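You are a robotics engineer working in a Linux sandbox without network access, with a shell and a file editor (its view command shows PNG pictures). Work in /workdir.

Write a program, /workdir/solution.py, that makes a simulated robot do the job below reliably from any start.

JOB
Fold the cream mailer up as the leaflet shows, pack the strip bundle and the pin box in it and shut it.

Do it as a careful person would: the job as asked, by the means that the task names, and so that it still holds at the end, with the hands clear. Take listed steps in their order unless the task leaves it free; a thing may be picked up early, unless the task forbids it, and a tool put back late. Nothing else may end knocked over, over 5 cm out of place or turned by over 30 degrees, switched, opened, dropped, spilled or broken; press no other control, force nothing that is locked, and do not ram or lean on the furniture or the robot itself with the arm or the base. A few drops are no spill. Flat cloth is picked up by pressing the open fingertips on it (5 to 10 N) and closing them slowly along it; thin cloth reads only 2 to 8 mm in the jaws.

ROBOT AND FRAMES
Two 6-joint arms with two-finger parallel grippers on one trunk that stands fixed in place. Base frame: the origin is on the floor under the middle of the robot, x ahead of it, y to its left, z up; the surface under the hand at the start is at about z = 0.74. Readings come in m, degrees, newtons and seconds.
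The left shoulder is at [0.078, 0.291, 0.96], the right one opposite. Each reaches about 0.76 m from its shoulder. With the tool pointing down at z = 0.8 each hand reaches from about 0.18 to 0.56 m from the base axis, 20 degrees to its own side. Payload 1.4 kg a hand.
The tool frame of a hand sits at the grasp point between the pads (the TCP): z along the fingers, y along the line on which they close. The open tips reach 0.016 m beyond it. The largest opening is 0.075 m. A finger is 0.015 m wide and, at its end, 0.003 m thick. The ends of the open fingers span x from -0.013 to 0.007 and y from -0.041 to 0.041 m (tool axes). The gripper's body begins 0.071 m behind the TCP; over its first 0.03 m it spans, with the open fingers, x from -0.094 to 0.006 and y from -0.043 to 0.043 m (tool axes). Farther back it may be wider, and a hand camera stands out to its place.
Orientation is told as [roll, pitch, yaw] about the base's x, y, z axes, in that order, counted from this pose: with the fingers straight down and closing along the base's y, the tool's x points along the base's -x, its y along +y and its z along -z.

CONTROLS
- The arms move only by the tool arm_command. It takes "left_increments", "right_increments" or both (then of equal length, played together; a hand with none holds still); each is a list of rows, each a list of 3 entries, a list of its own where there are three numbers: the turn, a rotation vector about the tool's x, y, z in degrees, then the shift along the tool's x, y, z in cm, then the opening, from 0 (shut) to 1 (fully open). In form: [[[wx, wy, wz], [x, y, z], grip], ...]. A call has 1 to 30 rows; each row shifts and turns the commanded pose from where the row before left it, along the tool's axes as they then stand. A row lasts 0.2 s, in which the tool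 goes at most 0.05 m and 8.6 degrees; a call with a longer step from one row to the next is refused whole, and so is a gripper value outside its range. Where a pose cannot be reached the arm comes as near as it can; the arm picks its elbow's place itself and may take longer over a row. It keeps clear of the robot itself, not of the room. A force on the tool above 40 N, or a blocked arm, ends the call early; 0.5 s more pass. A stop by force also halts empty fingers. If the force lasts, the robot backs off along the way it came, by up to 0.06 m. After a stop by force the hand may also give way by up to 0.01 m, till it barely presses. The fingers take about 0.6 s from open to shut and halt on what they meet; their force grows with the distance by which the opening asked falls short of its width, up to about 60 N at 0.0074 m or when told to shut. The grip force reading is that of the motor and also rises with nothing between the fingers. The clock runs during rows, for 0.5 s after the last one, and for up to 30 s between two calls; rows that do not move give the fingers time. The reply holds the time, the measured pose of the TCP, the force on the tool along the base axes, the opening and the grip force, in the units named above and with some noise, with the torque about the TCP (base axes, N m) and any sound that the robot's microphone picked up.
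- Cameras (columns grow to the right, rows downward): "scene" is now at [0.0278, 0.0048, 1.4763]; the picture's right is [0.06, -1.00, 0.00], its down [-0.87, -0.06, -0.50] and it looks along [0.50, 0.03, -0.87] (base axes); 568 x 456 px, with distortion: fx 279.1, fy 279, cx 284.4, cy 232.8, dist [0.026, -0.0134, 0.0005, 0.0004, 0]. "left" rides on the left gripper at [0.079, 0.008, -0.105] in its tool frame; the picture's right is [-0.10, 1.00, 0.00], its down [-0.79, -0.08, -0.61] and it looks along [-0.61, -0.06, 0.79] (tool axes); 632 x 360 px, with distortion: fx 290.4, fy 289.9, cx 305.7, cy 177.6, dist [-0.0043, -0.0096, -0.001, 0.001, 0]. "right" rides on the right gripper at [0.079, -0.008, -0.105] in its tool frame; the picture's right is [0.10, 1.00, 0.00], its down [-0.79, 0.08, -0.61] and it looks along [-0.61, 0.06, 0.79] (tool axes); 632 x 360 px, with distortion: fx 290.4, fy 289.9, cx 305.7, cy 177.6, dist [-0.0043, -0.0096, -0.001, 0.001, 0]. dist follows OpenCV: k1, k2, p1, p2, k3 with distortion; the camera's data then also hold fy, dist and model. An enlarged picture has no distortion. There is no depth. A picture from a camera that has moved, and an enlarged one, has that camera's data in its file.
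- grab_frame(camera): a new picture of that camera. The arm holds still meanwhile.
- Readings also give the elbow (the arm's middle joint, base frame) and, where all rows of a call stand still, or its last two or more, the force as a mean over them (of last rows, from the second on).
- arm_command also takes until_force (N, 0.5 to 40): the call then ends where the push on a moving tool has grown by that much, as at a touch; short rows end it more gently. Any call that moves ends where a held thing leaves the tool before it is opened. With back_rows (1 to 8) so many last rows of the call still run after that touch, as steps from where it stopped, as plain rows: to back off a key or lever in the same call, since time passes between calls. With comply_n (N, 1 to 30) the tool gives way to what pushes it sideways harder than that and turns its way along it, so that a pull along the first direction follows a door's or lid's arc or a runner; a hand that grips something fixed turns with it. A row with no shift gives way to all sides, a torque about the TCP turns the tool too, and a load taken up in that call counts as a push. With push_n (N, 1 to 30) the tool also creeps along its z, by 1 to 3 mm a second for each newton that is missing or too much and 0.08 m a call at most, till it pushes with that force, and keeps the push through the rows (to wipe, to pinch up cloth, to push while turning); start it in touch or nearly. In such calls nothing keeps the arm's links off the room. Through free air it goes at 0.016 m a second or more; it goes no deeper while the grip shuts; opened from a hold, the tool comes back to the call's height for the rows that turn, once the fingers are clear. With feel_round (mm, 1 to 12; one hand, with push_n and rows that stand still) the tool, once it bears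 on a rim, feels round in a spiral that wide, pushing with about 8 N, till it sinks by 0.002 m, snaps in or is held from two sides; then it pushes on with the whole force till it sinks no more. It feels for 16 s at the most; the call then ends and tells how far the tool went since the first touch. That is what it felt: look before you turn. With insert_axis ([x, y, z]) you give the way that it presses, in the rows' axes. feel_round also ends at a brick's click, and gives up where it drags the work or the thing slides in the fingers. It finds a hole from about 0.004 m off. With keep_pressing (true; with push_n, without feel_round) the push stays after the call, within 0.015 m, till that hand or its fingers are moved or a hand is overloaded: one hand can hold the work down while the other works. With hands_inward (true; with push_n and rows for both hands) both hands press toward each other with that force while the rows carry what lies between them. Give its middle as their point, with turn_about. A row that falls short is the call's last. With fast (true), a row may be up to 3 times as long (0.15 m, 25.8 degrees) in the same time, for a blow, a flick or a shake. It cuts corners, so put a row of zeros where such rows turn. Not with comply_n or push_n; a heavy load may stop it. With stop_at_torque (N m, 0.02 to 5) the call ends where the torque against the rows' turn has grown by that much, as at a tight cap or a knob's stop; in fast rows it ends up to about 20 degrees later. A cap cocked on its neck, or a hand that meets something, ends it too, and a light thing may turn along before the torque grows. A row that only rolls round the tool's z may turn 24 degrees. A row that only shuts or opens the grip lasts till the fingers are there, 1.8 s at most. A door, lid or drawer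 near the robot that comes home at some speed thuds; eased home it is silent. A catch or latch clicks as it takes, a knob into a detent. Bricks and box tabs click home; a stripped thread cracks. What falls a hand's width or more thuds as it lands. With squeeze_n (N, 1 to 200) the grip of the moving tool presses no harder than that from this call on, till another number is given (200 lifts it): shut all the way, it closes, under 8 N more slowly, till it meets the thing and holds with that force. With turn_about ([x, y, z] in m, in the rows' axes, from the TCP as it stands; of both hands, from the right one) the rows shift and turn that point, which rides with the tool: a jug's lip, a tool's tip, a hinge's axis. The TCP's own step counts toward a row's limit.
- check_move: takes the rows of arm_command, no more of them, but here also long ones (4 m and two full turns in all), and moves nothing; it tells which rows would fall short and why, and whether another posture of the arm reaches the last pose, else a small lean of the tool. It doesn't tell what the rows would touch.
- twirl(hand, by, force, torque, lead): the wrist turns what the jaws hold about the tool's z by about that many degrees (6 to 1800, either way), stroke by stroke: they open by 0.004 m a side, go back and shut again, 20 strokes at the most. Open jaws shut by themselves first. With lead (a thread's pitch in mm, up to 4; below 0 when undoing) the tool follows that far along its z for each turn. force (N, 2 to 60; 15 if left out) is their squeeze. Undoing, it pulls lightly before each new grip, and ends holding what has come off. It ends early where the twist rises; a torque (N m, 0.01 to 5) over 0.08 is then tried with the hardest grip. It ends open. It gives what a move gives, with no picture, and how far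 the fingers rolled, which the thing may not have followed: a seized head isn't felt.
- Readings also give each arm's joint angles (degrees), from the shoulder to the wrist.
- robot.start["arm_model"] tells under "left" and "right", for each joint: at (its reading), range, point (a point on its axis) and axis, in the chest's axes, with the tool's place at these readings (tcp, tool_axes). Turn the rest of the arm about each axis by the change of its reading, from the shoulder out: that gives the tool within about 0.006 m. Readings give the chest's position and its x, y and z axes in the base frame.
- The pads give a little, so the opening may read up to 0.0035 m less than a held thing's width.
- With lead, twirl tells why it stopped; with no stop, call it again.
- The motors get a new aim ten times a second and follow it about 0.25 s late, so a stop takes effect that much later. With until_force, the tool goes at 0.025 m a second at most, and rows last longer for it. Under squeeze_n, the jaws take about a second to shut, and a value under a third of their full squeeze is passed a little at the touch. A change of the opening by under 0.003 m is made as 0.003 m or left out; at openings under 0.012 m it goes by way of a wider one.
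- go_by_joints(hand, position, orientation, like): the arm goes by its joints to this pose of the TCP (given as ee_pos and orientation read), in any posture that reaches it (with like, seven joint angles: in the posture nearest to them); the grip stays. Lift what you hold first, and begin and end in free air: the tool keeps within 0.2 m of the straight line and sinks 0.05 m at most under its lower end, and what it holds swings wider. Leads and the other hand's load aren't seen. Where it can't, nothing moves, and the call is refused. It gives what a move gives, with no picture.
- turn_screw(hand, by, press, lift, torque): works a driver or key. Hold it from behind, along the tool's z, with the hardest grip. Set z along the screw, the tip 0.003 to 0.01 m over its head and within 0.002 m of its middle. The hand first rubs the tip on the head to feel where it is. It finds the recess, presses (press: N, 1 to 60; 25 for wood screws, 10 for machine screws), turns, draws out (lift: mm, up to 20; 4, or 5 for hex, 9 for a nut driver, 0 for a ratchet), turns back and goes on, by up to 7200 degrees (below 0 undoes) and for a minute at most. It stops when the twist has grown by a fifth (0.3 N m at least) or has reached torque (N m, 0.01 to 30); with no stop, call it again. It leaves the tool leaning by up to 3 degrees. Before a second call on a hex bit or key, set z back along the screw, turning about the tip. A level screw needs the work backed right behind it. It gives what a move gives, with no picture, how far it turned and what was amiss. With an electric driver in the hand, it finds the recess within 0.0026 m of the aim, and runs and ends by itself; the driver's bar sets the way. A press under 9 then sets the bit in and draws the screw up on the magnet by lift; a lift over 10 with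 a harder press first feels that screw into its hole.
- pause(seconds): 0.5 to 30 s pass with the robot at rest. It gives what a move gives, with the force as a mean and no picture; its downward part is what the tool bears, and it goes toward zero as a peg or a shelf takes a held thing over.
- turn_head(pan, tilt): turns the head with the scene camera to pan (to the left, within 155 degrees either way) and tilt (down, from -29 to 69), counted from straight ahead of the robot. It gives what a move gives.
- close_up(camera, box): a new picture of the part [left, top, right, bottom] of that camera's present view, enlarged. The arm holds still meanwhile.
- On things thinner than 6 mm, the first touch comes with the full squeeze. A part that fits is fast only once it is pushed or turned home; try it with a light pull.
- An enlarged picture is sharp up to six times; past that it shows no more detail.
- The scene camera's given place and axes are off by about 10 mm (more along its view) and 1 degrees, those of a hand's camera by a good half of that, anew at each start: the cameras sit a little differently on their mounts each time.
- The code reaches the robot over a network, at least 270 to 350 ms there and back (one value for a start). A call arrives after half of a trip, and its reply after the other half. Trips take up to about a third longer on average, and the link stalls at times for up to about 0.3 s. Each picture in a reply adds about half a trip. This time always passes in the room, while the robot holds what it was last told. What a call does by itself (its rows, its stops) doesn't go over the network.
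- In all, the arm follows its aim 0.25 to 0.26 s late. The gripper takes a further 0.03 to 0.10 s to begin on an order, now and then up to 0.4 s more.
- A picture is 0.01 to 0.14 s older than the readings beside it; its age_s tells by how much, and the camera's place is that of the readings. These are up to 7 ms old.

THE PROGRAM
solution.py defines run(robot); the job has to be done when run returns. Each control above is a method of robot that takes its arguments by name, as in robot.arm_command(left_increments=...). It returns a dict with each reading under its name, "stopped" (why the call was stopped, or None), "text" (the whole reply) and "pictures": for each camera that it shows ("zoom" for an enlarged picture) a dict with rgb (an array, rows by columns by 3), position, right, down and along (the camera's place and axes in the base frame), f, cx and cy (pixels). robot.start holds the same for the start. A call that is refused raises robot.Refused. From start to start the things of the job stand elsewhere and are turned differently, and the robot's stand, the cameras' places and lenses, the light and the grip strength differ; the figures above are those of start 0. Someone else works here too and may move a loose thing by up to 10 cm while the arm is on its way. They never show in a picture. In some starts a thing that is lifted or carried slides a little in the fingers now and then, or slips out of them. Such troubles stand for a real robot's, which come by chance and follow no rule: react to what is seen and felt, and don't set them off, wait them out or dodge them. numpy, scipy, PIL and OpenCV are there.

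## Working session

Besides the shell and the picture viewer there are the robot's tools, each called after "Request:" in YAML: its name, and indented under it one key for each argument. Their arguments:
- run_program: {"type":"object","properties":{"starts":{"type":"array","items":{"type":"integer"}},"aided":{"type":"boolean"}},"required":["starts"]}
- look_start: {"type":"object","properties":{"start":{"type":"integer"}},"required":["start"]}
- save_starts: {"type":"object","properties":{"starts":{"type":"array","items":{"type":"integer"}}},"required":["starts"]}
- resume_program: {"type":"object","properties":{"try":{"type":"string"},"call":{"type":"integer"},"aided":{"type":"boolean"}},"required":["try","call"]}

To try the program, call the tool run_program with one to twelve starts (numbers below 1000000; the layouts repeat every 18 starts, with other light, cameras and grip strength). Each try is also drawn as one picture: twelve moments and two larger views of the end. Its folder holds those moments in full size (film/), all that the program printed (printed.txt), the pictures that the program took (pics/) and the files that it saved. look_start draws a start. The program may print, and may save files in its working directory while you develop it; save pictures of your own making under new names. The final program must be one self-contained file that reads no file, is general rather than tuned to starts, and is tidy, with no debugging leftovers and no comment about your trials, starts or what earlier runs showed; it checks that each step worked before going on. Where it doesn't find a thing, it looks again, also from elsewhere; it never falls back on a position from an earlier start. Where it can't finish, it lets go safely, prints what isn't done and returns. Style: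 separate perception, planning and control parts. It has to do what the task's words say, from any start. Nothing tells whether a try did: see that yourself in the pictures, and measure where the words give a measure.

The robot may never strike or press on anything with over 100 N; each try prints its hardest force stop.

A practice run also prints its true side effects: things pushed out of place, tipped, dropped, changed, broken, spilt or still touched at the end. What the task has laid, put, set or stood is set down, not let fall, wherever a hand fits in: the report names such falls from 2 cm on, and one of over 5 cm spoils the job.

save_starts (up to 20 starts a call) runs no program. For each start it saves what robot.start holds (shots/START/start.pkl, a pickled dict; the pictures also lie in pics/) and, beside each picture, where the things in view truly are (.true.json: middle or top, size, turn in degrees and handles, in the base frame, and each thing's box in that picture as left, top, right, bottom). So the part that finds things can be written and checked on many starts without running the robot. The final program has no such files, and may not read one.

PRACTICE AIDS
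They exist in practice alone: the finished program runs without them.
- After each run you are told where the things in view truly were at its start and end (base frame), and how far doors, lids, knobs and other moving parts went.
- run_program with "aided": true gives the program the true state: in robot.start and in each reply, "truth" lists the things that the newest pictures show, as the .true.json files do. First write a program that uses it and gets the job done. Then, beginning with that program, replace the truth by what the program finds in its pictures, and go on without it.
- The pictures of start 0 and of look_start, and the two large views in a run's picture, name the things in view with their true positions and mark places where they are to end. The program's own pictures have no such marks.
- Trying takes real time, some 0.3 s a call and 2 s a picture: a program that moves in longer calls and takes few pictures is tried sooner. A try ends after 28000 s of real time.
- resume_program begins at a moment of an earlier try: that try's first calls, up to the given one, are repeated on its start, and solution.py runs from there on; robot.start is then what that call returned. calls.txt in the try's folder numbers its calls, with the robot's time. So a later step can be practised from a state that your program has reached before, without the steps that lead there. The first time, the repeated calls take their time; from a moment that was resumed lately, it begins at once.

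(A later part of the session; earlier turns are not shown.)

View /workdir/tmp/a.png

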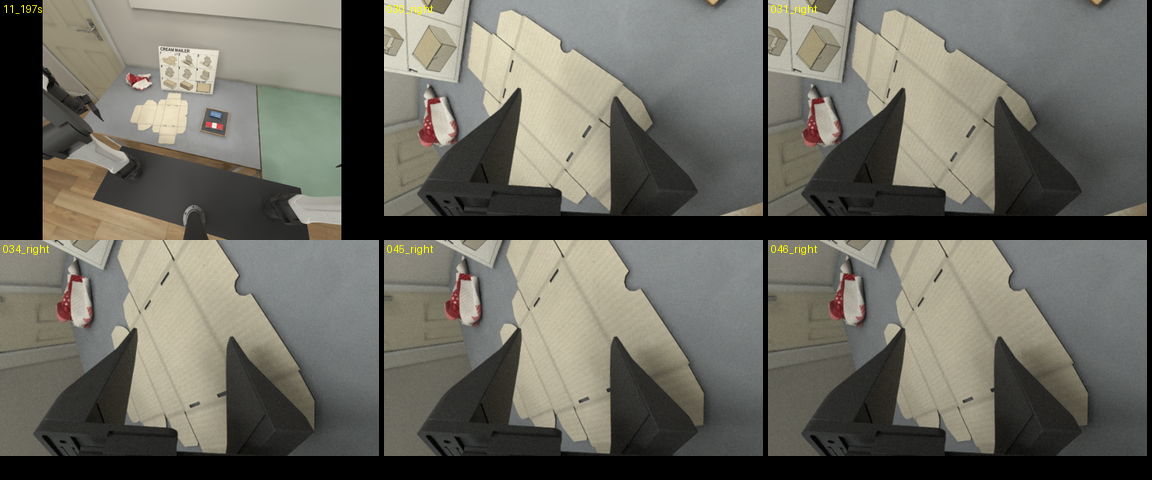

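```bash
cd /workdir; ls; ls runs 2>/dev/null | tail -5; cmp solution.py solution_v15_clean.py && echo same; wc -l solution.py src/*; cat mk.sh; cat src/d_where.py
```

```text
__pycache__
brief.sh
ck.sh
dev
last.sh
lib.py
mk.sh
pic.py
pics
runs
seat.sh
seg.sh
shots
solution.py
solution_v14_clean.py
solution_v15_clean.py
src
src_v10
src_v11
src_v12
src_v13
src_v14
src_v7
src_v8
src_v9
start0
states
states_old
sub.py
tmp
tools.py
096_start125
096_start127
096_start132
096_start134
096_start137
same
  2091 solution.py
   165 src/a_geo.py
   149 src/b_model.py
   372 src/c_vision.py
    93 src/c_watch.py
   120 src/d_plan.py
   219 src/d_steps.py
   180 src/d_where.py
   239 src/e_arm.py
   554 src/g_job.py
  4182 total
#!/bin/bash
# mk.sh [experiment]: build solution.py (with dev helpers if an experiment is named)
cd /workdir
if [ -n "$1" ]; then cat src/*.py dev/dev.py dev/$1.py > solution.py; else cat src/*.py > solution.py; fi
python3 -m py_compile solution.py && echo built
# ================================================================ planning: where the mailer is worked on, and its way there
FLOOR = block((-93, 93), (-56, 56), (0,))

# A piece of work: the mailer's best spot (x, y, yaw) and how little that matters, its creases, the points of it
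# that have to lie on the table, the hands' stops ({side: stops}), and points in the room that it has to keep off.
Work = namedtuple('Work', 'wish slack angles bearing stops shun', defaults=(None,))


def finished(*sides):
    return {**LOCKED, **{sided(name, side): angle for name, angle in ROLLED.items() for side in sides}}


def course(rows, side):
    return mirrored([side_stop(*row) for row in rows], side)


def sweep_stops(flap, side):
    way, stops = flap_sweep(LOCKED, flap, side, 0, 158)
    return way + stops[::6] + stops[-1:]


def anchor(side):
    """The other hand's grip while a side is worked on."""
    return front_fork(90) if side > 0 else side_pinch()


def wall_work():
    pinches = [wall_pinch(wall, tilt, 0.065, 0, 0.065) for wall in WALL_PINCHES for tilt in (-3, 30, 58)]
    return Work((0.45, 0.2, -12), (0.04, 0.05, 8), {}, np.r_[FLOOR, [mm(-112, 50)]], {-1: pinches + [lid_reach(25, 0.068), lid_fork(48)]})


def bend_work():
    return Work((0.44, 0.2, -12), (0.04, 0.05, 8), {'front': 45, 'back': 48}, FLOOR, {-1: [lid_fork(back) for back in (48, 90, 135, 156)]})


def front_work():
    forks = [lid_fork(90), lid_fork(90, out=0.07), backed(front_reach(45, 55), 0.06), front_reach(45, 55), front_fork(90)]
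    return Work((0.44, 0.2, -15), (0.04, 0.05, 20), {'front': 45, 'back': 88}, FLOOR, {-1: forks})


def ear_work(side):
    stops = sweep_stops('ear_b', side) + sweep_stops('ear_f', side) + course(SHOVEL + SIDE_UP[:2], side)
    if side > 0:
        return Work((0.385, 0.25, -80), (0.01, 0.015, 2), LOCKED, FLOOR, {1: stops + [wing_push(66, 0.012), wing_push(95)], -1: [tipped(anchor(1), 1, 3)]})
    return Work((0.415, 0.2, -95), (0.01, 0.015, 2), finished(1), FLOOR, {-1: stops, 1: [anchor(-1)]})


def roll_work(side):
    stops = course(SIDE_UP[2:] + SIDE_OVER + SIDE_AGAIN[:2], side) + mirrored([side_pinch(), backed(side_pinch(), 0.065), side_pinch(rock=16)], side)
    if side > 0:
        return Work((0.385, 0.24, -80), (0.01, 0.015, 2), {**LOCKED, 'outer+': 45}, FLOOR, {1: stops, -1: [anchor(1), backed(front_fork(90, aside=True), 0.06)]})
    return Work((0.415, 0.2, -95), (0.01, 0.015, 2), {**finished(1), 'outer-': 45}, FLOOR, {-1: stops, 1: [anchor(-1)]})


def pack_work(picks):
    """Packing items that are picked up so ({name: (pose, tilt)})."""
    stops = [packed(name, tilt, height) for name, (_, tilt) in picks.items() for height in (0, OVER_WALL + 0.005)]
    hands = np.vstack([carried(shifted(T @ item_grip(tilt), Z * h), hand_balls(OPEN)[:, :3]) for T, tilt in picks.values() for h in (0, 0.06)])
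    return Work((0.385, 0.145, -98), (0.02, 0.03, 4), finished(1, -1), FLOOR, {1: stops, -1: mirrored([side_pinch()], -1)}, cKDTree(hands))


def lid_work():
    forks = lambda side: [tuck_fork(side, 0, 48), backed(tuck_fork(side, 0, 48), 0.045)]
    right = forks(1) + [tuck_fork(1, 0, 0), backed(tuck_fork(1, 0, 0), 0.045), tuck_fork(1, -13, 105)] + sweep_stops('wing', 1)
    shutting = lid_down(0, 48)[::2] + [lid_press(*row) for row in LID_HOME[::2]]
    left = forks(-1) + sweep_stops('wing', -1) + shutting + mirrored([side_pinch()], -1)
    return Work((0.42, 0.2, -100), (0.01, 0.015, 2), finished(1, -1), FLOOR, {1: right, -1: left})


def resting(spots):
    """The mailer's poses for spots on the table (x, y, yaw)."""
    return standing_at(*np.moveaxis(spots, -1, 0), TABLE + HALF)


def lookouts(arm, thing, room, count, scatter=0.0):
    """Tool poses, as unlike each other as may be, from which a hand's camera looks at a thing, or at points scattered round it."""
    out = unit((thing - arm.base) * [1, 1, 0])
    draws = np.random.default_rng(0).uniform((-40, -20, -85, 0.19, -scatter, -scatter), (40, 45, 85, 0.27, scatter, scatter), (800, 6))
    R = turn(out, draws[:, 0]) @ turn(np.cross(Z, out), -draws[:, 1]) @ turn(Z, draws[:, 2]) @ upright(-out)
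    sight = R @ arm.mount[:3, 2]
    T = tool_at(R, thing + draws[:, 4:] @ np.eye(3)[:2] - sight * draws[:, 3:4], arm.mount[:3, 3])
    q, spare = arm.solve(T)
    good = np.flatnonzero((spare > 8) & (sight[:, 2] < -0.55) & (room.gaps(arm, q, OPEN) > 0.035))
    chosen = list(good[np.argsort(sight[good, 2] - draws[good, 3] + 0.002 * np.abs(draws[good, 2]))[:1]])
    while 0 < len(chosen) < min(count, len(good)):
        chosen.append(good[cdist(q[good] * [1, 1, 1, 1, 1, 0.5], q[chosen] * [1, 1, 1, 1, 1, 0.5]).min(1).argmax()])
    return T[chosen[:1] + sorted(chosen[1:], key=lambda k: q[k, 5])]


class Planner:
    """Finds places for the mailer where the arms reach and nothing is in the way, and ways to slide it there."""

    def __init__(self, arms, around):
        self.arms, self.around = arms, around

    def strain(self, work):
        """A function that tells for an array of spots how far the margins of a work fall short there."""
        points = np.vstack(Mailer(np.eye(4), work.angles).slabs())[::2]

        def at(spots):
            T = resting(spots)
            cloud = carried(T, points)
            margins = [self.around.clearance(cloud).min(-1) / MM, (cloud[..., 0].min(-1) - 0.13) / MM,
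                       (carried(T, work.bearing)[..., 0].min(-1) - self.around.front) / MM + 5]
            if work.shun:
                margins.append(work.shun.query(cloud, distance_upper_bound=0.04)[0].min(-1) / MM - 16)
            for side, stops in work.stops.items():
                margins.append(self.arms[side].leeway(T[..., None, :, :] @ np.array([stop.T for stop in stops]), self.around).min(-1) + 4)
            return np.sum(np.maximum(0, 12 - np.array(margins)) ** 2, 0)
        return at

    def cost(self, work):
        strain = self.strain(work)
        return lambda spots: strain(spots) + np.sum(((spots - work.wish) / work.slack) ** 2, -1)

    def place(self, work):
        """The best pose for a work, and its cost."""
        cost = self.cost(work)
        spot = least(cost, work.wish, np.minimum(np.multiply(work.slack, 4), (0.07, 0.1, 20)))
        return resting(spot), cost(spot)

    def better_place(self, work, T, margin):
        """The best pose for a work. None if a pose that the mailer has is as good, within a margin."""
        best, cost = self.place(work)
        if apart(T, best) > 0.008 and self.cost(work)(spot_of(T)) > cost + margin:
            return best

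    def way(self, mailer, goal, stops, step=0.012):
        """Poses that take the mailer from where it is to a goal by the least strained way, with the hands at these stops ({side: stops})."""
        ends = np.array([spot_of(mailer.T), spot_of(goal)])
        ends[1, 2] = ends[0, 2] + wrapped(ends[1, 2] - ends[0, 2])
        cell, room, metric = np.array((0.012, 0.012, 4)), np.array((0.08, 0.14, 16)), (1, 1, 0.0026)
        grid = lattice(*[np.arange(*limits) for limits in zip(ends.min(0) - room, ends.max(0) + room, cell)])
        strain = self.strain(Work(None, None, mailer.angles, FLOOR[:1] * 0, stops))
        spots, toll = grid.reshape(-1, 3), np.ravel([strain(plane) for plane in grid]) + 40
        tree = cKDTree(spots / cell)
        a, b = tree.query_pairs(1.8, output_type='ndarray').T
        links = csr_matrix(((toll[a] + toll[b]) * np.linalg.norm((spots[a] - spots[b]) * metric, axis=1), (a, b)), (len(spots),) * 2)
        first, last = tree.query(ends / cell)[1]
        onward, way = shortest_path(links, directed=False, indices=last, return_predecessors=True)[1], [first]
        while way[-1] != last:
            way.append(onward[way[-1]])
        way = np.vstack([ends[0], spots[way[1:-1]], ends[1]])
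        for _ in range(3):
            way[1:-1] = (way[:-2] + way[1:-1] + way[2:]) / 3
        gone = np.r_[0, np.cumsum(np.linalg.norm(np.diff(way, axis=0) * metric, axis=1))]
        marks = np.linspace(0, gone[-1], 2 + int(gone[-1] / step))
        return resting(np.stack([np.interp(marks, gone, values) for values in way.T], -1))

    def front_steepness(self, mailer):
        """How steep the left hand has to be at least to get at the front wall."""
        def merit(steepness):
            stop = front_reach(mailer.angles['front'], steepness)
            return min(8, self.arms[-1].leeway(mailer.T @ np.array([stop.T, backed(stop, 0.06).T]), self.around).min()) - 0.01 * steepness
        return max((0, 55, 60, 65, 70, 75, 80), key=merit)

    def pick(self, item):
        """The item's pose, seen from the end that the right hand best comes from, and the tool's tilt; the more tilt, the farther it reaches."""
        def merit(choice):
            T = choice[0] @ item_grip(choice[1])
            spare = self.arms[1].leeway(np.array([T, shifted(T, Z * OVER_WALL)]), self.around, low=False).min()
            return 8 * min(spare - 8, 0) + 0.1 * min(spare, 40) + choice[1]
        return max(((item @ pose(turn(Z, end), 0), tilt) for end in (0, 180) for tilt in (34, 26, 18, 10, 0)), key=merit)

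    def slide_grip(self, mailer, way):
        """Where the left hand's fingertips best stand to slide the blank along a way: on a flat panel that has to shift more than to turn."""
        cloud, hand = Mailer(np.eye(4), mailer.angles).cloud(), hand_balls(OPEN)
        raised = cKDTree(np.r_[cloud[cloud[:, 2] > 0.012], [Z]])

        def merit(choice):
            grip, radius = choice
            T = way @ grip.T
            over_table = (carried(T, [Y * 0.04, -Y * 0.04])[..., 0].min() - self.around.front) / MM
            spare = min(self.arms[-1].leeway(np.r_[T, [shifted(T[0], 0.04 * Z)]], self.around, width=OPEN).min(), over_table,
                        (raised.query(carried(grip.T, hand[:, :3]))[0] - hand[:, 3]).min() / MM)
            twisting = radius * MM * math.radians(angle_between(T[0], T[-1])) / (np.linalg.norm(T[0, :3, 3] - T[-1, :3, 3]) + 0.01)
            return min(spare - 6, 0) + 0.01 * min(spare, 30) - 3 * twisting
        return max(((sliding(x, y, spin + end), radius) for x, y, spin, radius in SLIDING_PANELS for end in (0, 180, -30, 30, 150, 210)), key=merit)[0]
```

```bash
cd /workdir; cat src/g_job.py
```

```text
# ================================================================ the job

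# What the opening reads (m) with a thing in the jaws.
GRIP_WIDTHS = {'front wall': (0.001, 0.005), 'lid': (0.001, 0.005), 'tuck flap': (0.001, 0.005), 'side wall': (0.007, 0.011),
               **{name: ((width - 5) * MM, (width + 3) * MM) for name, (_, width, _) in ITEMS.items()}}

# A step of the job: what it is for, the creases that it may leave at any angle, and how it is done.
Step = namedtuple('Step', 'text creases action')


class Job:
    """The leaflet's steps, and the moves and checks that each is made of."""

    def __init__(self, robot):
        self.link = Link(robot)
        self.hands = {-1: Arm(self.link, 'left'), 1: Arm(self.link, 'right')}
        self.left, self.right = self.hands.values()
        self.eyes, self.planner = Eyes(self.link), None
        self.grips, self.picked = {}, None
        self.pans = [12, 0, 25]

    @property
    def box(self):
        return self.eyes.box

    # ------------------------------------------------------------ moving

    def wait(self, seconds):
        self.link.call('pause', seconds=seconds)

    def other(self, arm):
        return self.right if arm is self.left else self.left

    def room(self, arm):
        return Room(self.box, self.eyes.around, self.other(arm))

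    def go(self, arm, stop):
        """Takes a hand to a stop (base frame) by a free way."""
        q, spare = arm.solve(stop.T)
        if spare < -LEEWAY:
            raise Trouble(f'the {arm.side} arm does not reach')
        arm.swing(self.room(arm).route(arm, q, max(stop.width, arm.width)) if self.planner else [q], stop.width)
        if arm.adrift or arm.miss() > 0.008:
            arm.regain()

    def park(self, arm):
        out = level(55 * np.sign(arm.base[1]))
        stop = Stop(arm.stand @ pose(upright(-out), arm.base + 0.25 * out + Z), arm.width)
        if apart(stop.T, arm.last.T) > 0.02:
            self.go(arm, stop)

    def approach(self, arm, aim, ranges=None):
        """Takes a hand to the stop that aim() gives in the mailer's frame and looks from there, till the mailer is where it was taken to be."""
        for _ in range(3):
            self.go(arm, placed(self.box.T, [aim()])[0])
            if self.eyes.look(arm, ranges) < 0.015:
                return
        raise Trouble('the mailer does not stay put')

    def play(self, arm, stops, **options):
        """Runs through stops given in the mailer's frame; the first is gone to in a straight line."""
        stops = placed(self.box.T, stops)
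        arm.follow(line(arm.last, stops[0], 0.008, 4) + stops[1:], **options)

    def together(self, ways):
        """Takes both hands through their stops ({arm: stops}, equally many, in the base frame) in step."""
        rows = {arm: [] for arm in ways}
        for legs in zip(*[zip([arm.last] + stops, stops) for arm, stops in ways.items()]):
            count = max(len(line(a, b, 0.012, 4)) for a, b in legs)
            for arm, (a, b) in zip(ways, legs):
                rows[arm] += line(a, b, least=count)
        self.link.drive({arm: arm.orders(stops) for arm, stops in rows.items()})

    def near(self, *names, by=10):
        return {name: (self.box.angles[name] - by, self.box.angles[name] + by) for name in names}

    # ------------------------------------------------------------ gripping the mailer

    def holds(self, arm, what):
        """Whether a hand was shut on a thing and its opening bears that out."""
        return self.grips.get(arm) == what and GRIP_WIDTHS[what][0] < arm.read('width') < GRIP_WIDTHS[what][1]

    def gripped(self, arm, what):
        """Notes what a hand has been shut on, and makes sure that it holds it."""
        self.grips[arm] = what
        if arm.read('width') >= GRIP_WIDTHS[what][1]:
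            self.wait(2)    # the jaws may still be closing
        if not self.holds(arm, what):
            raise Trouble(f'the {arm.side} hand does not hold the {what}')

    def take(self, arm, what, fork, way, ranges=None):
        """Puts the jaws astride a panel, along the stop that fork(shut) gives, and shuts them."""
        if self.grips.get(arm) != what:
            self.let_go(arm)
            self.approach(arm, lambda: backed(fork(False), way), ranges)
            self.play(arm, through([backed(fork(False), way), fork(False), fork(True)], 0.01) + [fork(True)] * 4)
        self.gripped(arm, what)

    def take_front(self):
        """The left hand grips the raised front wall and stands it upright."""
        if self.grips.get(self.left) != 'front wall':
            steepness = self.planner.front_steepness(self.box)
            self.take(self.left, 'front wall', lambda shut: front_reach(self.box.angles['front'], steepness, shut), 0.06, {'front': (25, 95)})
            self.play(self.left, [front_fork(angle, push=-4 * Z) for angle in np.linspace(max(self.box.angles['front'], steepness), 90, 8)])
            self.box.angles['front'] = 90

    def take_side(self, side):
        self.take(self.hands[side], 'side wall', lambda shut: mirrored([side_pinch(0 if shut else 0.035, height=30)], side)[0], 0.06)

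    def take_tuck(self, side):
        fork = lambda shut: tuck_fork(side, self.box.angles['lid'], self.box.angles['tuck'], 0 if shut else 0.04)
        self.take(self.hands[side], 'tuck flap', fork, 0.045, self.near('lid', 'tuck'))

    def press(self, arm, force):
        """The hand that holds the mailer presses it on the table."""
        arm.follow(line(arm.last, arm.last._replace(push=-force * Z), least=3))

    def let_go(self, arm):
        """Opens a hand that holds the mailer and draws it back along its fingers."""
        if arm in self.grips:
            way = 0.045 if self.grips.pop(arm) == 'tuck flap' else 0.065
            opened = [Stop(arm.last.T, width) for width in (arm.width, 0.012, 0.022, 0.03, 0.03)]
            arm.follow(opened + line(opened[-1], backed(opened[-1], way)))

    def carry(self, side, work):
        """The hand that holds the mailer slides it to the best place for a work, once the other hand is off it."""
        arm, goal = self.hands[side], self.planner.better_place(work, self.box.T, 4)
        self.let_go(self.hands[-side])
        if goal is not None:
            self.park(self.hands[-side])
            held = inverse(self.box.T) @ arm.last.T
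            way = self.planner.way(self.box, goal, {side: [Stop(held, 0)]})
            arm.follow([Stop(T @ held, arm.width) for T in way])
            self.box.T = goal
            self.gripped(arm, self.grips[arm])
            self.eyes.look()

    # ------------------------------------------------------------ getting ready

    def survey(self):
        for arm in self.hands.values():
            self.park(arm)
        self.pans.append(self.pans.pop(0))
        self.eyes.survey(self.pans[-1])
        self.planner = Planner(self.hands, self.eyes.around)

    def calibrate(self, arm):
        """Learns an arm's errors from its camera's pictures of the flat blank."""
        sightings = []
        self.park(self.other(arm))
        for T in lookouts(arm, self.box.at(0, 45), self.room(arm), 6, 0.065):
            if arm.solve(T)[1] < 0:
                continue
            self.go(arm, Stop(T, OPEN))
            if not sightings:
                self.eyes.measure_mount(arm)
            camera = self.eyes.sight(arm, rough=len(sightings) < 2)
            if camera is not None:
                sightings.append((arm.angles(), camera))
                arm.calibrate(sightings)
        self.park(arm)
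        if len(sightings) < 4 or self.eyes.look() > 0.005:
            raise Trouble(f'the {arm.side} camera does not make out the mailer')

    def lay_blank(self):
        """Slides the flat blank, with two fingertips on it, to where its front and back walls are within reach."""
        arm, margin = self.left, 10
        for _ in range(16):
            goal = self.planner.better_place(wall_work(), self.box.T, margin)
            if goal is None:
                return
            if apart(goal, self.box.T) < 0.02:
                margin += 20    # the arm's give swallows most of so short a slide
            way = self.planner.way(self.box, goal, {}, 0.003)[:32]
            grip = self.planner.slide_grip(self.box, way)
            self.go(arm, placed(self.box.T, [moved(grip, 0.04 * Z)])[0])
            if self.eyes.look(arm) < 0.015:
                way = way @ inverse(way[0]) @ self.box.T
                self.play(arm, through([moved(grip, 0.04 * Z), grip], 0.01))
                stops = slide_stops(way, grip, 12)
                arm.follow(stops + line(moved(stops[-1], 0), moved(stops[-1], 0.04 * Z), 0.015))
                self.box.T = way[len(way) * 3 // 4]
                self.eyes.look(arm)
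        raise Trouble('the blank does not slide')

    # ------------------------------------------------------------ front and back walls

    def raise_wall(self, wall, enough):
        """Pinches a wall between its edge and the floor and swings it up, till it stays up far enough."""
        arm, span = self.left, WALL_PINCHES[wall][2] + 0.005
        wide = span + (0.008 if wall == 'front' else 0.0055)
        lean = lambda: -3 if wall == 'front' else max(-3, self.box.angles[wall] - 10)
        pinch = lambda tilt, force, opening, asked=None: wall_pinch(wall, tilt, opening, force, asked or opening)
        self.lay_blank()
        for _ in range(7):
            self.approach(arm, lambda: moved(pinch(lean(), 0, wide), Z * 0.055), {wall: (0, 70)})
            rest, start = self.box.angles[wall], lean()
            if rest > enough:
                return
            top, width = min(58, 88 - rest + start), span * math.cos(math.radians(rest - start))
            self.play(arm, [moved(pinch(start, 0, wide), Z * h) for h in (0.045, 0.035, 0.025, 0.017, 0.01, 0.005)]
                      + [pinch(start, force, wide) for force in (0, 7, 14, 20, 20)])
            self.play(arm, [pinch(start, 20, w, width - 0.012) for w in np.linspace(wide - 0.002, width, 5)], squeeze_n=14)
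            self.play(arm, [pinch(tilt, 20, width, width - 0.012) for tilt in np.linspace(start, top, 20)])
            self.wait(3)
            self.box.angles[wall] = springs_back_to(top + rest - start)
            back = [pinch(top + s * (lean() - top), 15, width + s * (wide - width)) for s in np.linspace(0, 1, 9)]
            self.play(arm, back + through([moved(back[-1], Z * 0.002), backed(back[-1], 0.05)]), squeeze_n=200)
        raise Trouble(f'the {wall} wall does not come up')

    def fold_back(self):
        """Grips the raised lid and folds the back wall far past square by it, so that it stays square."""
        arm, rest = self.left, lambda: self.box.angles['back']
        if rest() > 78:
            return
        if rest() < 22:
            self.raise_wall('back', 22)
        self.approach(arm, lambda: lid_reach(rest(), 0.068), self.near('back'))
        start = max(rest(), 48)
        self.play(arm, through([lid_reach(rest(), 0.068), lid_reach(rest(), 0)], 0.012))
        self.play(arm, through([lid_reach(rest(), 0), lid_fork(start)], 0.008) + [lid_fork(start)] * 3)
        self.gripped(arm, 'lid')
        self.box.angles['back'] = start
        self.carry(-1, bend_work())
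        self.play(arm, [lid_bend(back) for back in np.r_[np.arange(start, 140, 3.5), np.linspace(140, 156, 10)]])
        self.wait(7)
        self.play(arm, [lid_fork(back, push=-2 * Z) for back in np.linspace(150, 90, 16)])
        self.box.angles.update({'back': 88, 'ear_b+': -18, 'ear_b-': -18})
        self.carry(-1, front_work())
        self.play(arm, [lid_fork(90, w) for w in (0, 0.01, 0.03, 0.055, 0.055)] + through([lid_fork(90, 0.055), lid_fork(90, 0.055, out=0.07)], 0.012))
        self.grips.pop(arm)
        self.eyes.look(arm, {'back': (40, 100)})
        if rest() < 78:
            raise Trouble('the back wall does not stay up')

    # ------------------------------------------------------------ ears and side walls

    def steady(self, side, work):
        """The other hand holds the mailer down where some work on one side of it can be done."""
        if side > 0:
            self.take_front()
        else:
            self.take_side(1)
        self.carry(-side, work)
        self.press(self.hands[-side], 10)

    def fold_flap(self, side, flap, enough, first):
        """Pushes an ear or a wing well past square, from a first angle on and farther each time, till it stays in far enough."""
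        arm, name = self.hands[side], sided(flap, side)
        sweep = lambda start, end: flap_sweep(self.box.angles, flap, side, start, end)
        ranges = lambda: {name: (-30, 115), **self.near(PANELS[name][0], by=12)}
        self.approach(arm, lambda: sweep(self.box.angles[name], first)[0][0], ranges())
        for top in range(first, 171, 6):
            if self.box.angles[name] > enough:
                return
            way, stops = sweep(self.box.angles[name], top)
            self.play(arm, through(way, 0.012) + stops)
            self.wait(5)
            self.box.angles[name] = rest = springs_back_to(top - 6)
            self.play(arm, sweep(top, rest - 10)[1] + through(sweep(rest - 10, top)[0][::-1], 0.012))
            self.eyes.look(arm, ranges())
        if self.box.angles[name] < enough:
            raise Trouble(f'the flap {name} does not stay in')

    def fold_ears(self, side):
        self.steady(side, ear_work(side))
        for ear in ('ear_b', 'ear_f'):
            if self.box.angles[sided(ear, side)] < 82:
                self.fold_flap(side, ear, 82, 158)

    def stand_back(self):
        """Pushes the back wall upright again."""
        arm, rest = self.right, self.box.angles['back']
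        way = [backed(wing_push(rest, 0.012), 0.04), wing_push(rest, 0.012)]
        self.go(arm, placed(self.box.T, way)[0])
        self.play(arm, through(way) + [wing_push(back) for back in np.linspace(rest, 95, 10)] + [wing_push(95)] * 3
                  + through([wing_push(95), wing_push(80), backed(wing_push(80), 0.05)], 0.01))
        self.box.angles['back'] = 86

    def shovel(self, side):
        """The holding hand tips the mailer, and the other gets under the side flap and lifts it."""
        arm, holder = self.hands[side], self.hands[-side]
        self.approach(arm, lambda: course(SHOVEL, side)[0])
        held = placed(inverse(self.box.T), [holder.last])[0]
        tipping = lambda *angles: [tipped(held, side, angle) for angle in angles]
        self.play(holder, tipping(0, 0, 2, 4, 6, 8))
        self.play(arm, through(course(SHOVEL, side), 0.01))
        self.together({arm: placed(self.box.T, course(SIDE_UP[:2], side)), holder: placed(self.box.T, tipping(6, 0))})
        self.box.T = self.planner.place(roll_work(side))[0]
        self.together({arm: placed(self.box.T, course(SIDE_UP[2:3], side)), holder: placed(self.box.T, tipping(0))})
        self.press(holder, 8)
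        self.gripped(holder, self.grips[holder])
        self.box.angles[sided('outer', side)] = 40
        self.eyes.look(arm, {sided('outer', side): (20, 60), sided('top', side): (0, 25), sided('inner', side): (0, 25)})

    def roll_side(self, side):
        """Raises a side flap, rolls it over the ears and seats its tabs; the hand ends holding the double wall."""
        arm, fold = self.hands[side], lambda name: self.box.angles[sided(name, side)]
        if self.box.locked(side):
            return
        if fold('inner') > 85 and fold('outer') > 80:
            self.take_side(side)
            return self.seat_side(side, stands=True)
        again = fold('top') + fold('inner') > 80
        if again:
            self.steady(side, roll_work(side))
        else:
            self.fold_ears(side)
        if side > 0:
            self.stand_back()
        if again:
            self.approach(arm, lambda: course(SIDE_AGAIN, side)[0])
        else:
            self.shovel(side)
        self.play(arm, through(course(SIDE_AGAIN if again else SIDE_UP[2:] + SIDE_OVER, side), 0.008, 4))
        if arm.miss() > 0.015:
            raise Trouble('the side wall does not roll over')
        self.seat_side(side)

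    def make_way(self, side):
        """The holding hand gets out of the way of the one that pinches a side wall. Till one side is locked, it still has to keep the front wall upright."""
        holder = self.hands[-side]
        if self.grips.get(holder) == 'front wall':
            opened, fork = front_fork(90, 0.016), front_fork(90, aside=True)
            self.play(holder, [opened] * 2 + line(opened, fork._replace(width=opened.width), 0.005, 3) + [fork] * 3 + [fork._replace(push=-8 * Z)] * 2)
            self.gripped(holder, 'front wall')
        else:
            self.let_go(holder)
            self.park(holder)

    def seat_side(self, side, stands=False):
        """Pinches a rolled wall together and drags its inner half down, stroke by stroke, till both tabs click home.

        Without the clicks, only a wall that has been seen to stand by itself counts as done."""
        arm, clicks = self.hands[side], self.link.clicks + 2

        def play(rows, squeeze, **height):
            self.play(arm, mirrored([side_pinch(*row, **height) for row in rows], side), squeeze_n=squeeze)

        self.box.angles.update({sided(name, side): angle for name, angle in PINCHED.items()})
        for stroke in STROKES:
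            play(stroke.closing, stroke.grip, height=stroke.height)
            self.gripped(arm, 'side wall')
            self.box.T = self.box.T @ pose(np.eye(3), X * (carried(inverse(self.box.T) @ arm.pose(), TIP)[0] - 0.09 * side))
            if stroke is STROKES[0]:
                self.make_way(side)
            for rows in stroke.stages:
                play(rows, stroke.squeeze, height=stroke.height)
                if self.link.clicks >= clicks:
                    break
            if stands or self.link.clicks >= clicks:
                self.box.angles.update(finished(side))
            rock = rows[-1][2]
            play([(0, 3, rock)] + [(0.018, 0, angle) for angle in np.r_[rock, rock, np.linspace(rock, 0, 5)]], 200)
            if self.box.locked(side):
                play([(0, 0, 0)] * 4, 200)
                self.eyes.look()
                return
        raise Trouble('the tabs do not click')

    # ------------------------------------------------------------ packing

    def locate(self, name):
        """Where an item lies: by the head's camera or, failing that, by the right hand's from over its last place."""
        found = self.eyes.find(name)
        if found is None:
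            for T in lookouts(self.right, self.eyes.items[name][:3, 3], self.room(self.right), 2):
                if found is None:
                    self.go(self.right, Stop(T, OPEN))
                    found = self.eyes.find(name, self.right)
            self.park(self.right)
        if found is None:
            raise Trouble(f'the {name} is not to be seen')
        return found

    def make_room(self, name):
        """Sees to it that the mailer stands where the right hand reaches into it with the items still to pack."""
        work = pack_work({other: self.planner.pick(self.eyes.items[other]) for other in list(ITEMS)[list(ITEMS).index(name):]})
        if self.left in self.grips or self.planner.better_place(work, self.box.T, 20) is not None:
            self.take_side(-1)
            self.carry(-1, work)
            self.let_go(self.left)
        self.park(self.left)

    def pick_up(self, name):
        """Takes an item and lifts it a little. Gives the tool's tilt along it."""
        arm, (length, width, _) = self.right, np.array(ITEMS[name]) * MM
        for _ in range(4):
            item, tilt = self.planner.pick(self.eyes.items[name])
            self.go(arm, Stop(shifted(item @ item_grip(tilt), 0.06 * Z), OPEN))
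            found = self.eyes.find(name, arm)
            if found is None:
                raise Trouble(f'the {name} is no longer to be seen')
            seen = min((found @ pose(turn(Z, end), 0) for end in (0, 180)), key=lambda T: apart(T, item))
            if apart(seen, item) < 0.018:
                break
        else:
            raise Trouble(f'the {name} does not stay put')
        self.picked = grip = Stop(seen @ item_grip(tilt), width + 0.022)
        arm.follow(through([arm.last, moved(grip, 0.04 * Z), grip], 0.01) + [grip._replace(width=width + 0.008)] * 2)
        arm.follow([grip._replace(width=0.0)] * 6, squeeze_n=18)
        self.gripped(arm, name)
        arm.load = np.c_[carried(inverse(item_grip(tilt)), lattice(np.linspace(-0.4, 0.4, 4) * length, (-0.012, 0.012), (0,)).reshape(-1, 3)), np.full(8, 0.012)]
        arm.follow(line(arm.last, moved(arm.last, 0.042 * Z), 0.01))
        self.gripped(arm, name)
        return tilt

    def release(self, arm):
        """Opens the jaws a little on an item that has been set down, and lifts the hand off it."""
        width = ITEMS[self.grips.pop(arm)][1] * MM
        opened = [Stop(arm.last.T, width + more) for more in (0.002, 0.005, 0.005, 0.005)]
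        arm.load = arm.load[:0]
        arm.follow(opened + line(opened[-1], moved(opened[-1], 0.08 * Z), 0.01), squeeze_n=200)

    def pack(self, name):
        """Takes an item from the tray and sets it down in its place in the mailer."""
        arm = self.right
        self.let_go(arm)
        self.park(arm)
        if lies_packed(self.box, name, self.locate(name)):
            return
        self.make_room(name)
        tilt = self.pick_up(name)
        over = packed(name, tilt, OVER_WALL)
        beside = moved(over, mm(170, -20, 5))
        self.go(arm, placed(self.box.T, [beside])[0])
        self.eyes.look()
        self.gripped(arm, name)
        down = through([over, packed(name, tilt, 0.008)], 0.008) + [packed(name, tilt, 0.004), packed(name, tilt)]
        self.play(arm, through([beside, over], 0.015) + down + [packed(name, tilt, push=-2 * Z)] * 2)
        self.gripped(arm, name)
        if arm.miss() > 0.02:
            raise Trouble(f'the {name} does not go in')
        self.eyes.items[name] = self.box.T @ pose(np.eye(3), mm(0, PACKING[name][0], 10))
        self.release(arm)
        self.park(arm)
        self.eyes.look()
        if not lies_packed(self.box, name, self.locate(name)):
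            raise Trouble(f'the {name} does not lie in the mailer')

    # ------------------------------------------------------------ the lid

    def fold_tuck(self):
        """The right hand folds the tuck flap past square and lets it come back, still holding it."""
        self.take_side(-1)
        self.carry(-1, lid_work())
        self.press(self.left, 8)
        self.take_tuck(1)
        bent = lambda tuck: tuck_fork(1, np.interp(tuck, (50, 105), (0, -13)), tuck, push=0.018 * tuck * Y)
        self.play(self.right, [bent(tuck) for tuck in np.linspace(self.box.angles['tuck'], 105, 24)])
        self.wait(4)
        self.play(self.right, [tuck_fork(1, lid, tuck) for lid, tuck in np.linspace((-10, 100), (0, 48), 12)])
        self.box.angles.update(lid=0, tuck=48)
        self.gripped(self.right, 'tuck flap')

    def fold_wing(self, side):
        self.let_go(self.hands[side])
        self.take_tuck(-side)
        self.press(self.hands[-side], 6)
        self.fold_flap(side, 'wing', 87.5, 151)

    def shut_lid(self):
        """Lowers the lid, turns the tuck flap in behind the front wall and presses the lid home."""
        arm, fold = self.left, lambda name: self.box.angles[name]
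        self.let_go(arm)
        self.park(self.right)
        if fold('lid') < 70:
            self.approach(arm, lambda: lid_down(fold('lid'), fold('tuck'))[0], self.near('lid', 'tuck'))
            self.play(arm, through(lid_down(fold('lid'), fold('tuck')), 0.005, 3))
            pressing = [lid_press(*row) for row in LID_HOME]
        else:
            pressing = [backed(lid_press(70, 0, 62, 0), 0.02), lid_press(*LID_HOME[-1])]
            self.approach(arm, lambda: pressing[0])
        self.play(arm, pressing[:1] * 2 + through(pressing, 0.005, 3) + pressing[-1:] * 3)
        self.wait(8)
        self.play(arm, through([lid_press(90, 0, 62, 0), backed(lid_press(90, 0, 62, 0), 0.07)]))
        self.box.angles.update(SHUT)
        self.park(arm)
        self.eyes.look(None, spans('lid', 'tuck'))
        if fold('lid') < 86 or fold('tuck') < 75:
            raise Trouble('the lid does not stay shut')

    # ------------------------------------------------------------ the whole job

    def withdraw(self, arm):
        """Takes a hand off whatever it holds or touches; an item is put back where it was taken."""
        what = self.grips.get(arm)
        if what in ITEMS and arm.read('width') > GRIP_WIDTHS[what][0]:
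            down = self.picked._replace(width=0.0)
            arm.follow(line(arm.last, moved(arm.last, Z * max(0, TABLE + 0.1 - arm.last.T[2, 3])), 0.01))
            self.go(arm, moved(down, 0.042 * Z))
            arm.follow(line(arm.last, down, 0.008))
            return self.release(arm)
        arm.load = arm.load[:0]
        self.grips.pop(arm, None)
        width = float(arm.read('width'))
        if width > 0.001:
            springy = width > 0.006 and not (self.box and self.box.locked(1 if arm is self.right else -1))
            width = OPEN if springy else min(OPEN, width + 0.025)
        here = Stop(arm.last.T, width)
        near = self.box and self.room(arm).gaps(arm, arm.wanted, width)[0] < 0.015
        stops = [here] * 3 + (through([here, backed(here, 0.06), moved(backed(here, 0.06), 0.04 * Z)], 0.01) if near else [])
        arm.follow(list(itertools.takewhile(lambda stop: arm.solve(stop.T)[1] > -LEEWAY, stops)) or [here], squeeze_n=200)

    def clear(self, keep_hold):
        """Takes the hands away. The one that has held the mailer longest goes last, or keeps its hold if that is sound."""
        last = next(iter(self.grips), self.left)
        first = self.other(last)
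        actions = [(self.withdraw, first), (self.park, first), (self.withdraw, last), (self.park, last), (self.park, first)]
        if keep_hold and any(self.holds(last, what) for what in ('front wall', 'side wall', 'tuck flap')):
            del actions[2:]
        for action, arm in actions:
            try:
                action(arm)
            except Trouble as trouble:
                print(f'while clearing the {arm.side} hand: {trouble}')

    def attempt(self, step):
        """Does a step; where it fails, clears the hands, looks afresh and tries again. Tells whether it was done."""
        for tried in range(6):
            try:
                if tried and self.planner:
                    self.eyes.look(None, spans(*step.creases))
                step.action()
                return True
            except Trouble as trouble:
                print(f'{step.text}: {trouble}')
                self.clear(keep_hold=tried % 2 == 0)
        return False

    def steps(self):
        step = lambda text, creases, method, *arguments: Step(text, creases, functools.partial(method, *arguments))
        ears = lambda side: ['front', 'back', sided('ear_b', side), sided('ear_f', side)]
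        return [step('find the mailer and the things to pack', [], self.survey),
                step('calibrate the left arm', [], self.calibrate, self.left),
                step('slide the blank within reach', [], self.lay_blank),
                step('calibrate the right arm', [], self.calibrate, self.right),
                step('raise the front wall', ['front'], self.raise_wall, 'front', 42),
                step('raise the back wall', ['back', 'lid'], self.fold_back),
                step('fold the right ears in', ears(1), self.fold_ears, 1),
                step('roll the right wall', ['outer+'] + ears(1), self.roll_side, 1),
                step('fold the left ears in', ears(-1), self.fold_ears, -1),
                step('roll the left wall', ['outer-'] + ears(-1), self.roll_side, -1),
                *[step(f'pack the {name}', [], self.pack, name) for name in ITEMS],
                step('fold the tuck flap', ['lid', 'tuck'], self.fold_tuck),
                step('fold the left wing', ['lid', 'tuck', 'wing-'], self.fold_wing, -1),
                step('fold the right wing', ['lid', 'tuck', 'wing+'], self.fold_wing, 1),
                step('shut the lid', ['lid', 'tuck'], self.shut_lid)]


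def run(robot):
    job = Job(robot)
    undone = list(itertools.dropwhile(job.attempt, job.steps()))
    print('Not done: ' + '; '.join(step.text for step in undone) if undone else 'The mailer is folded, packed and shut.')
```

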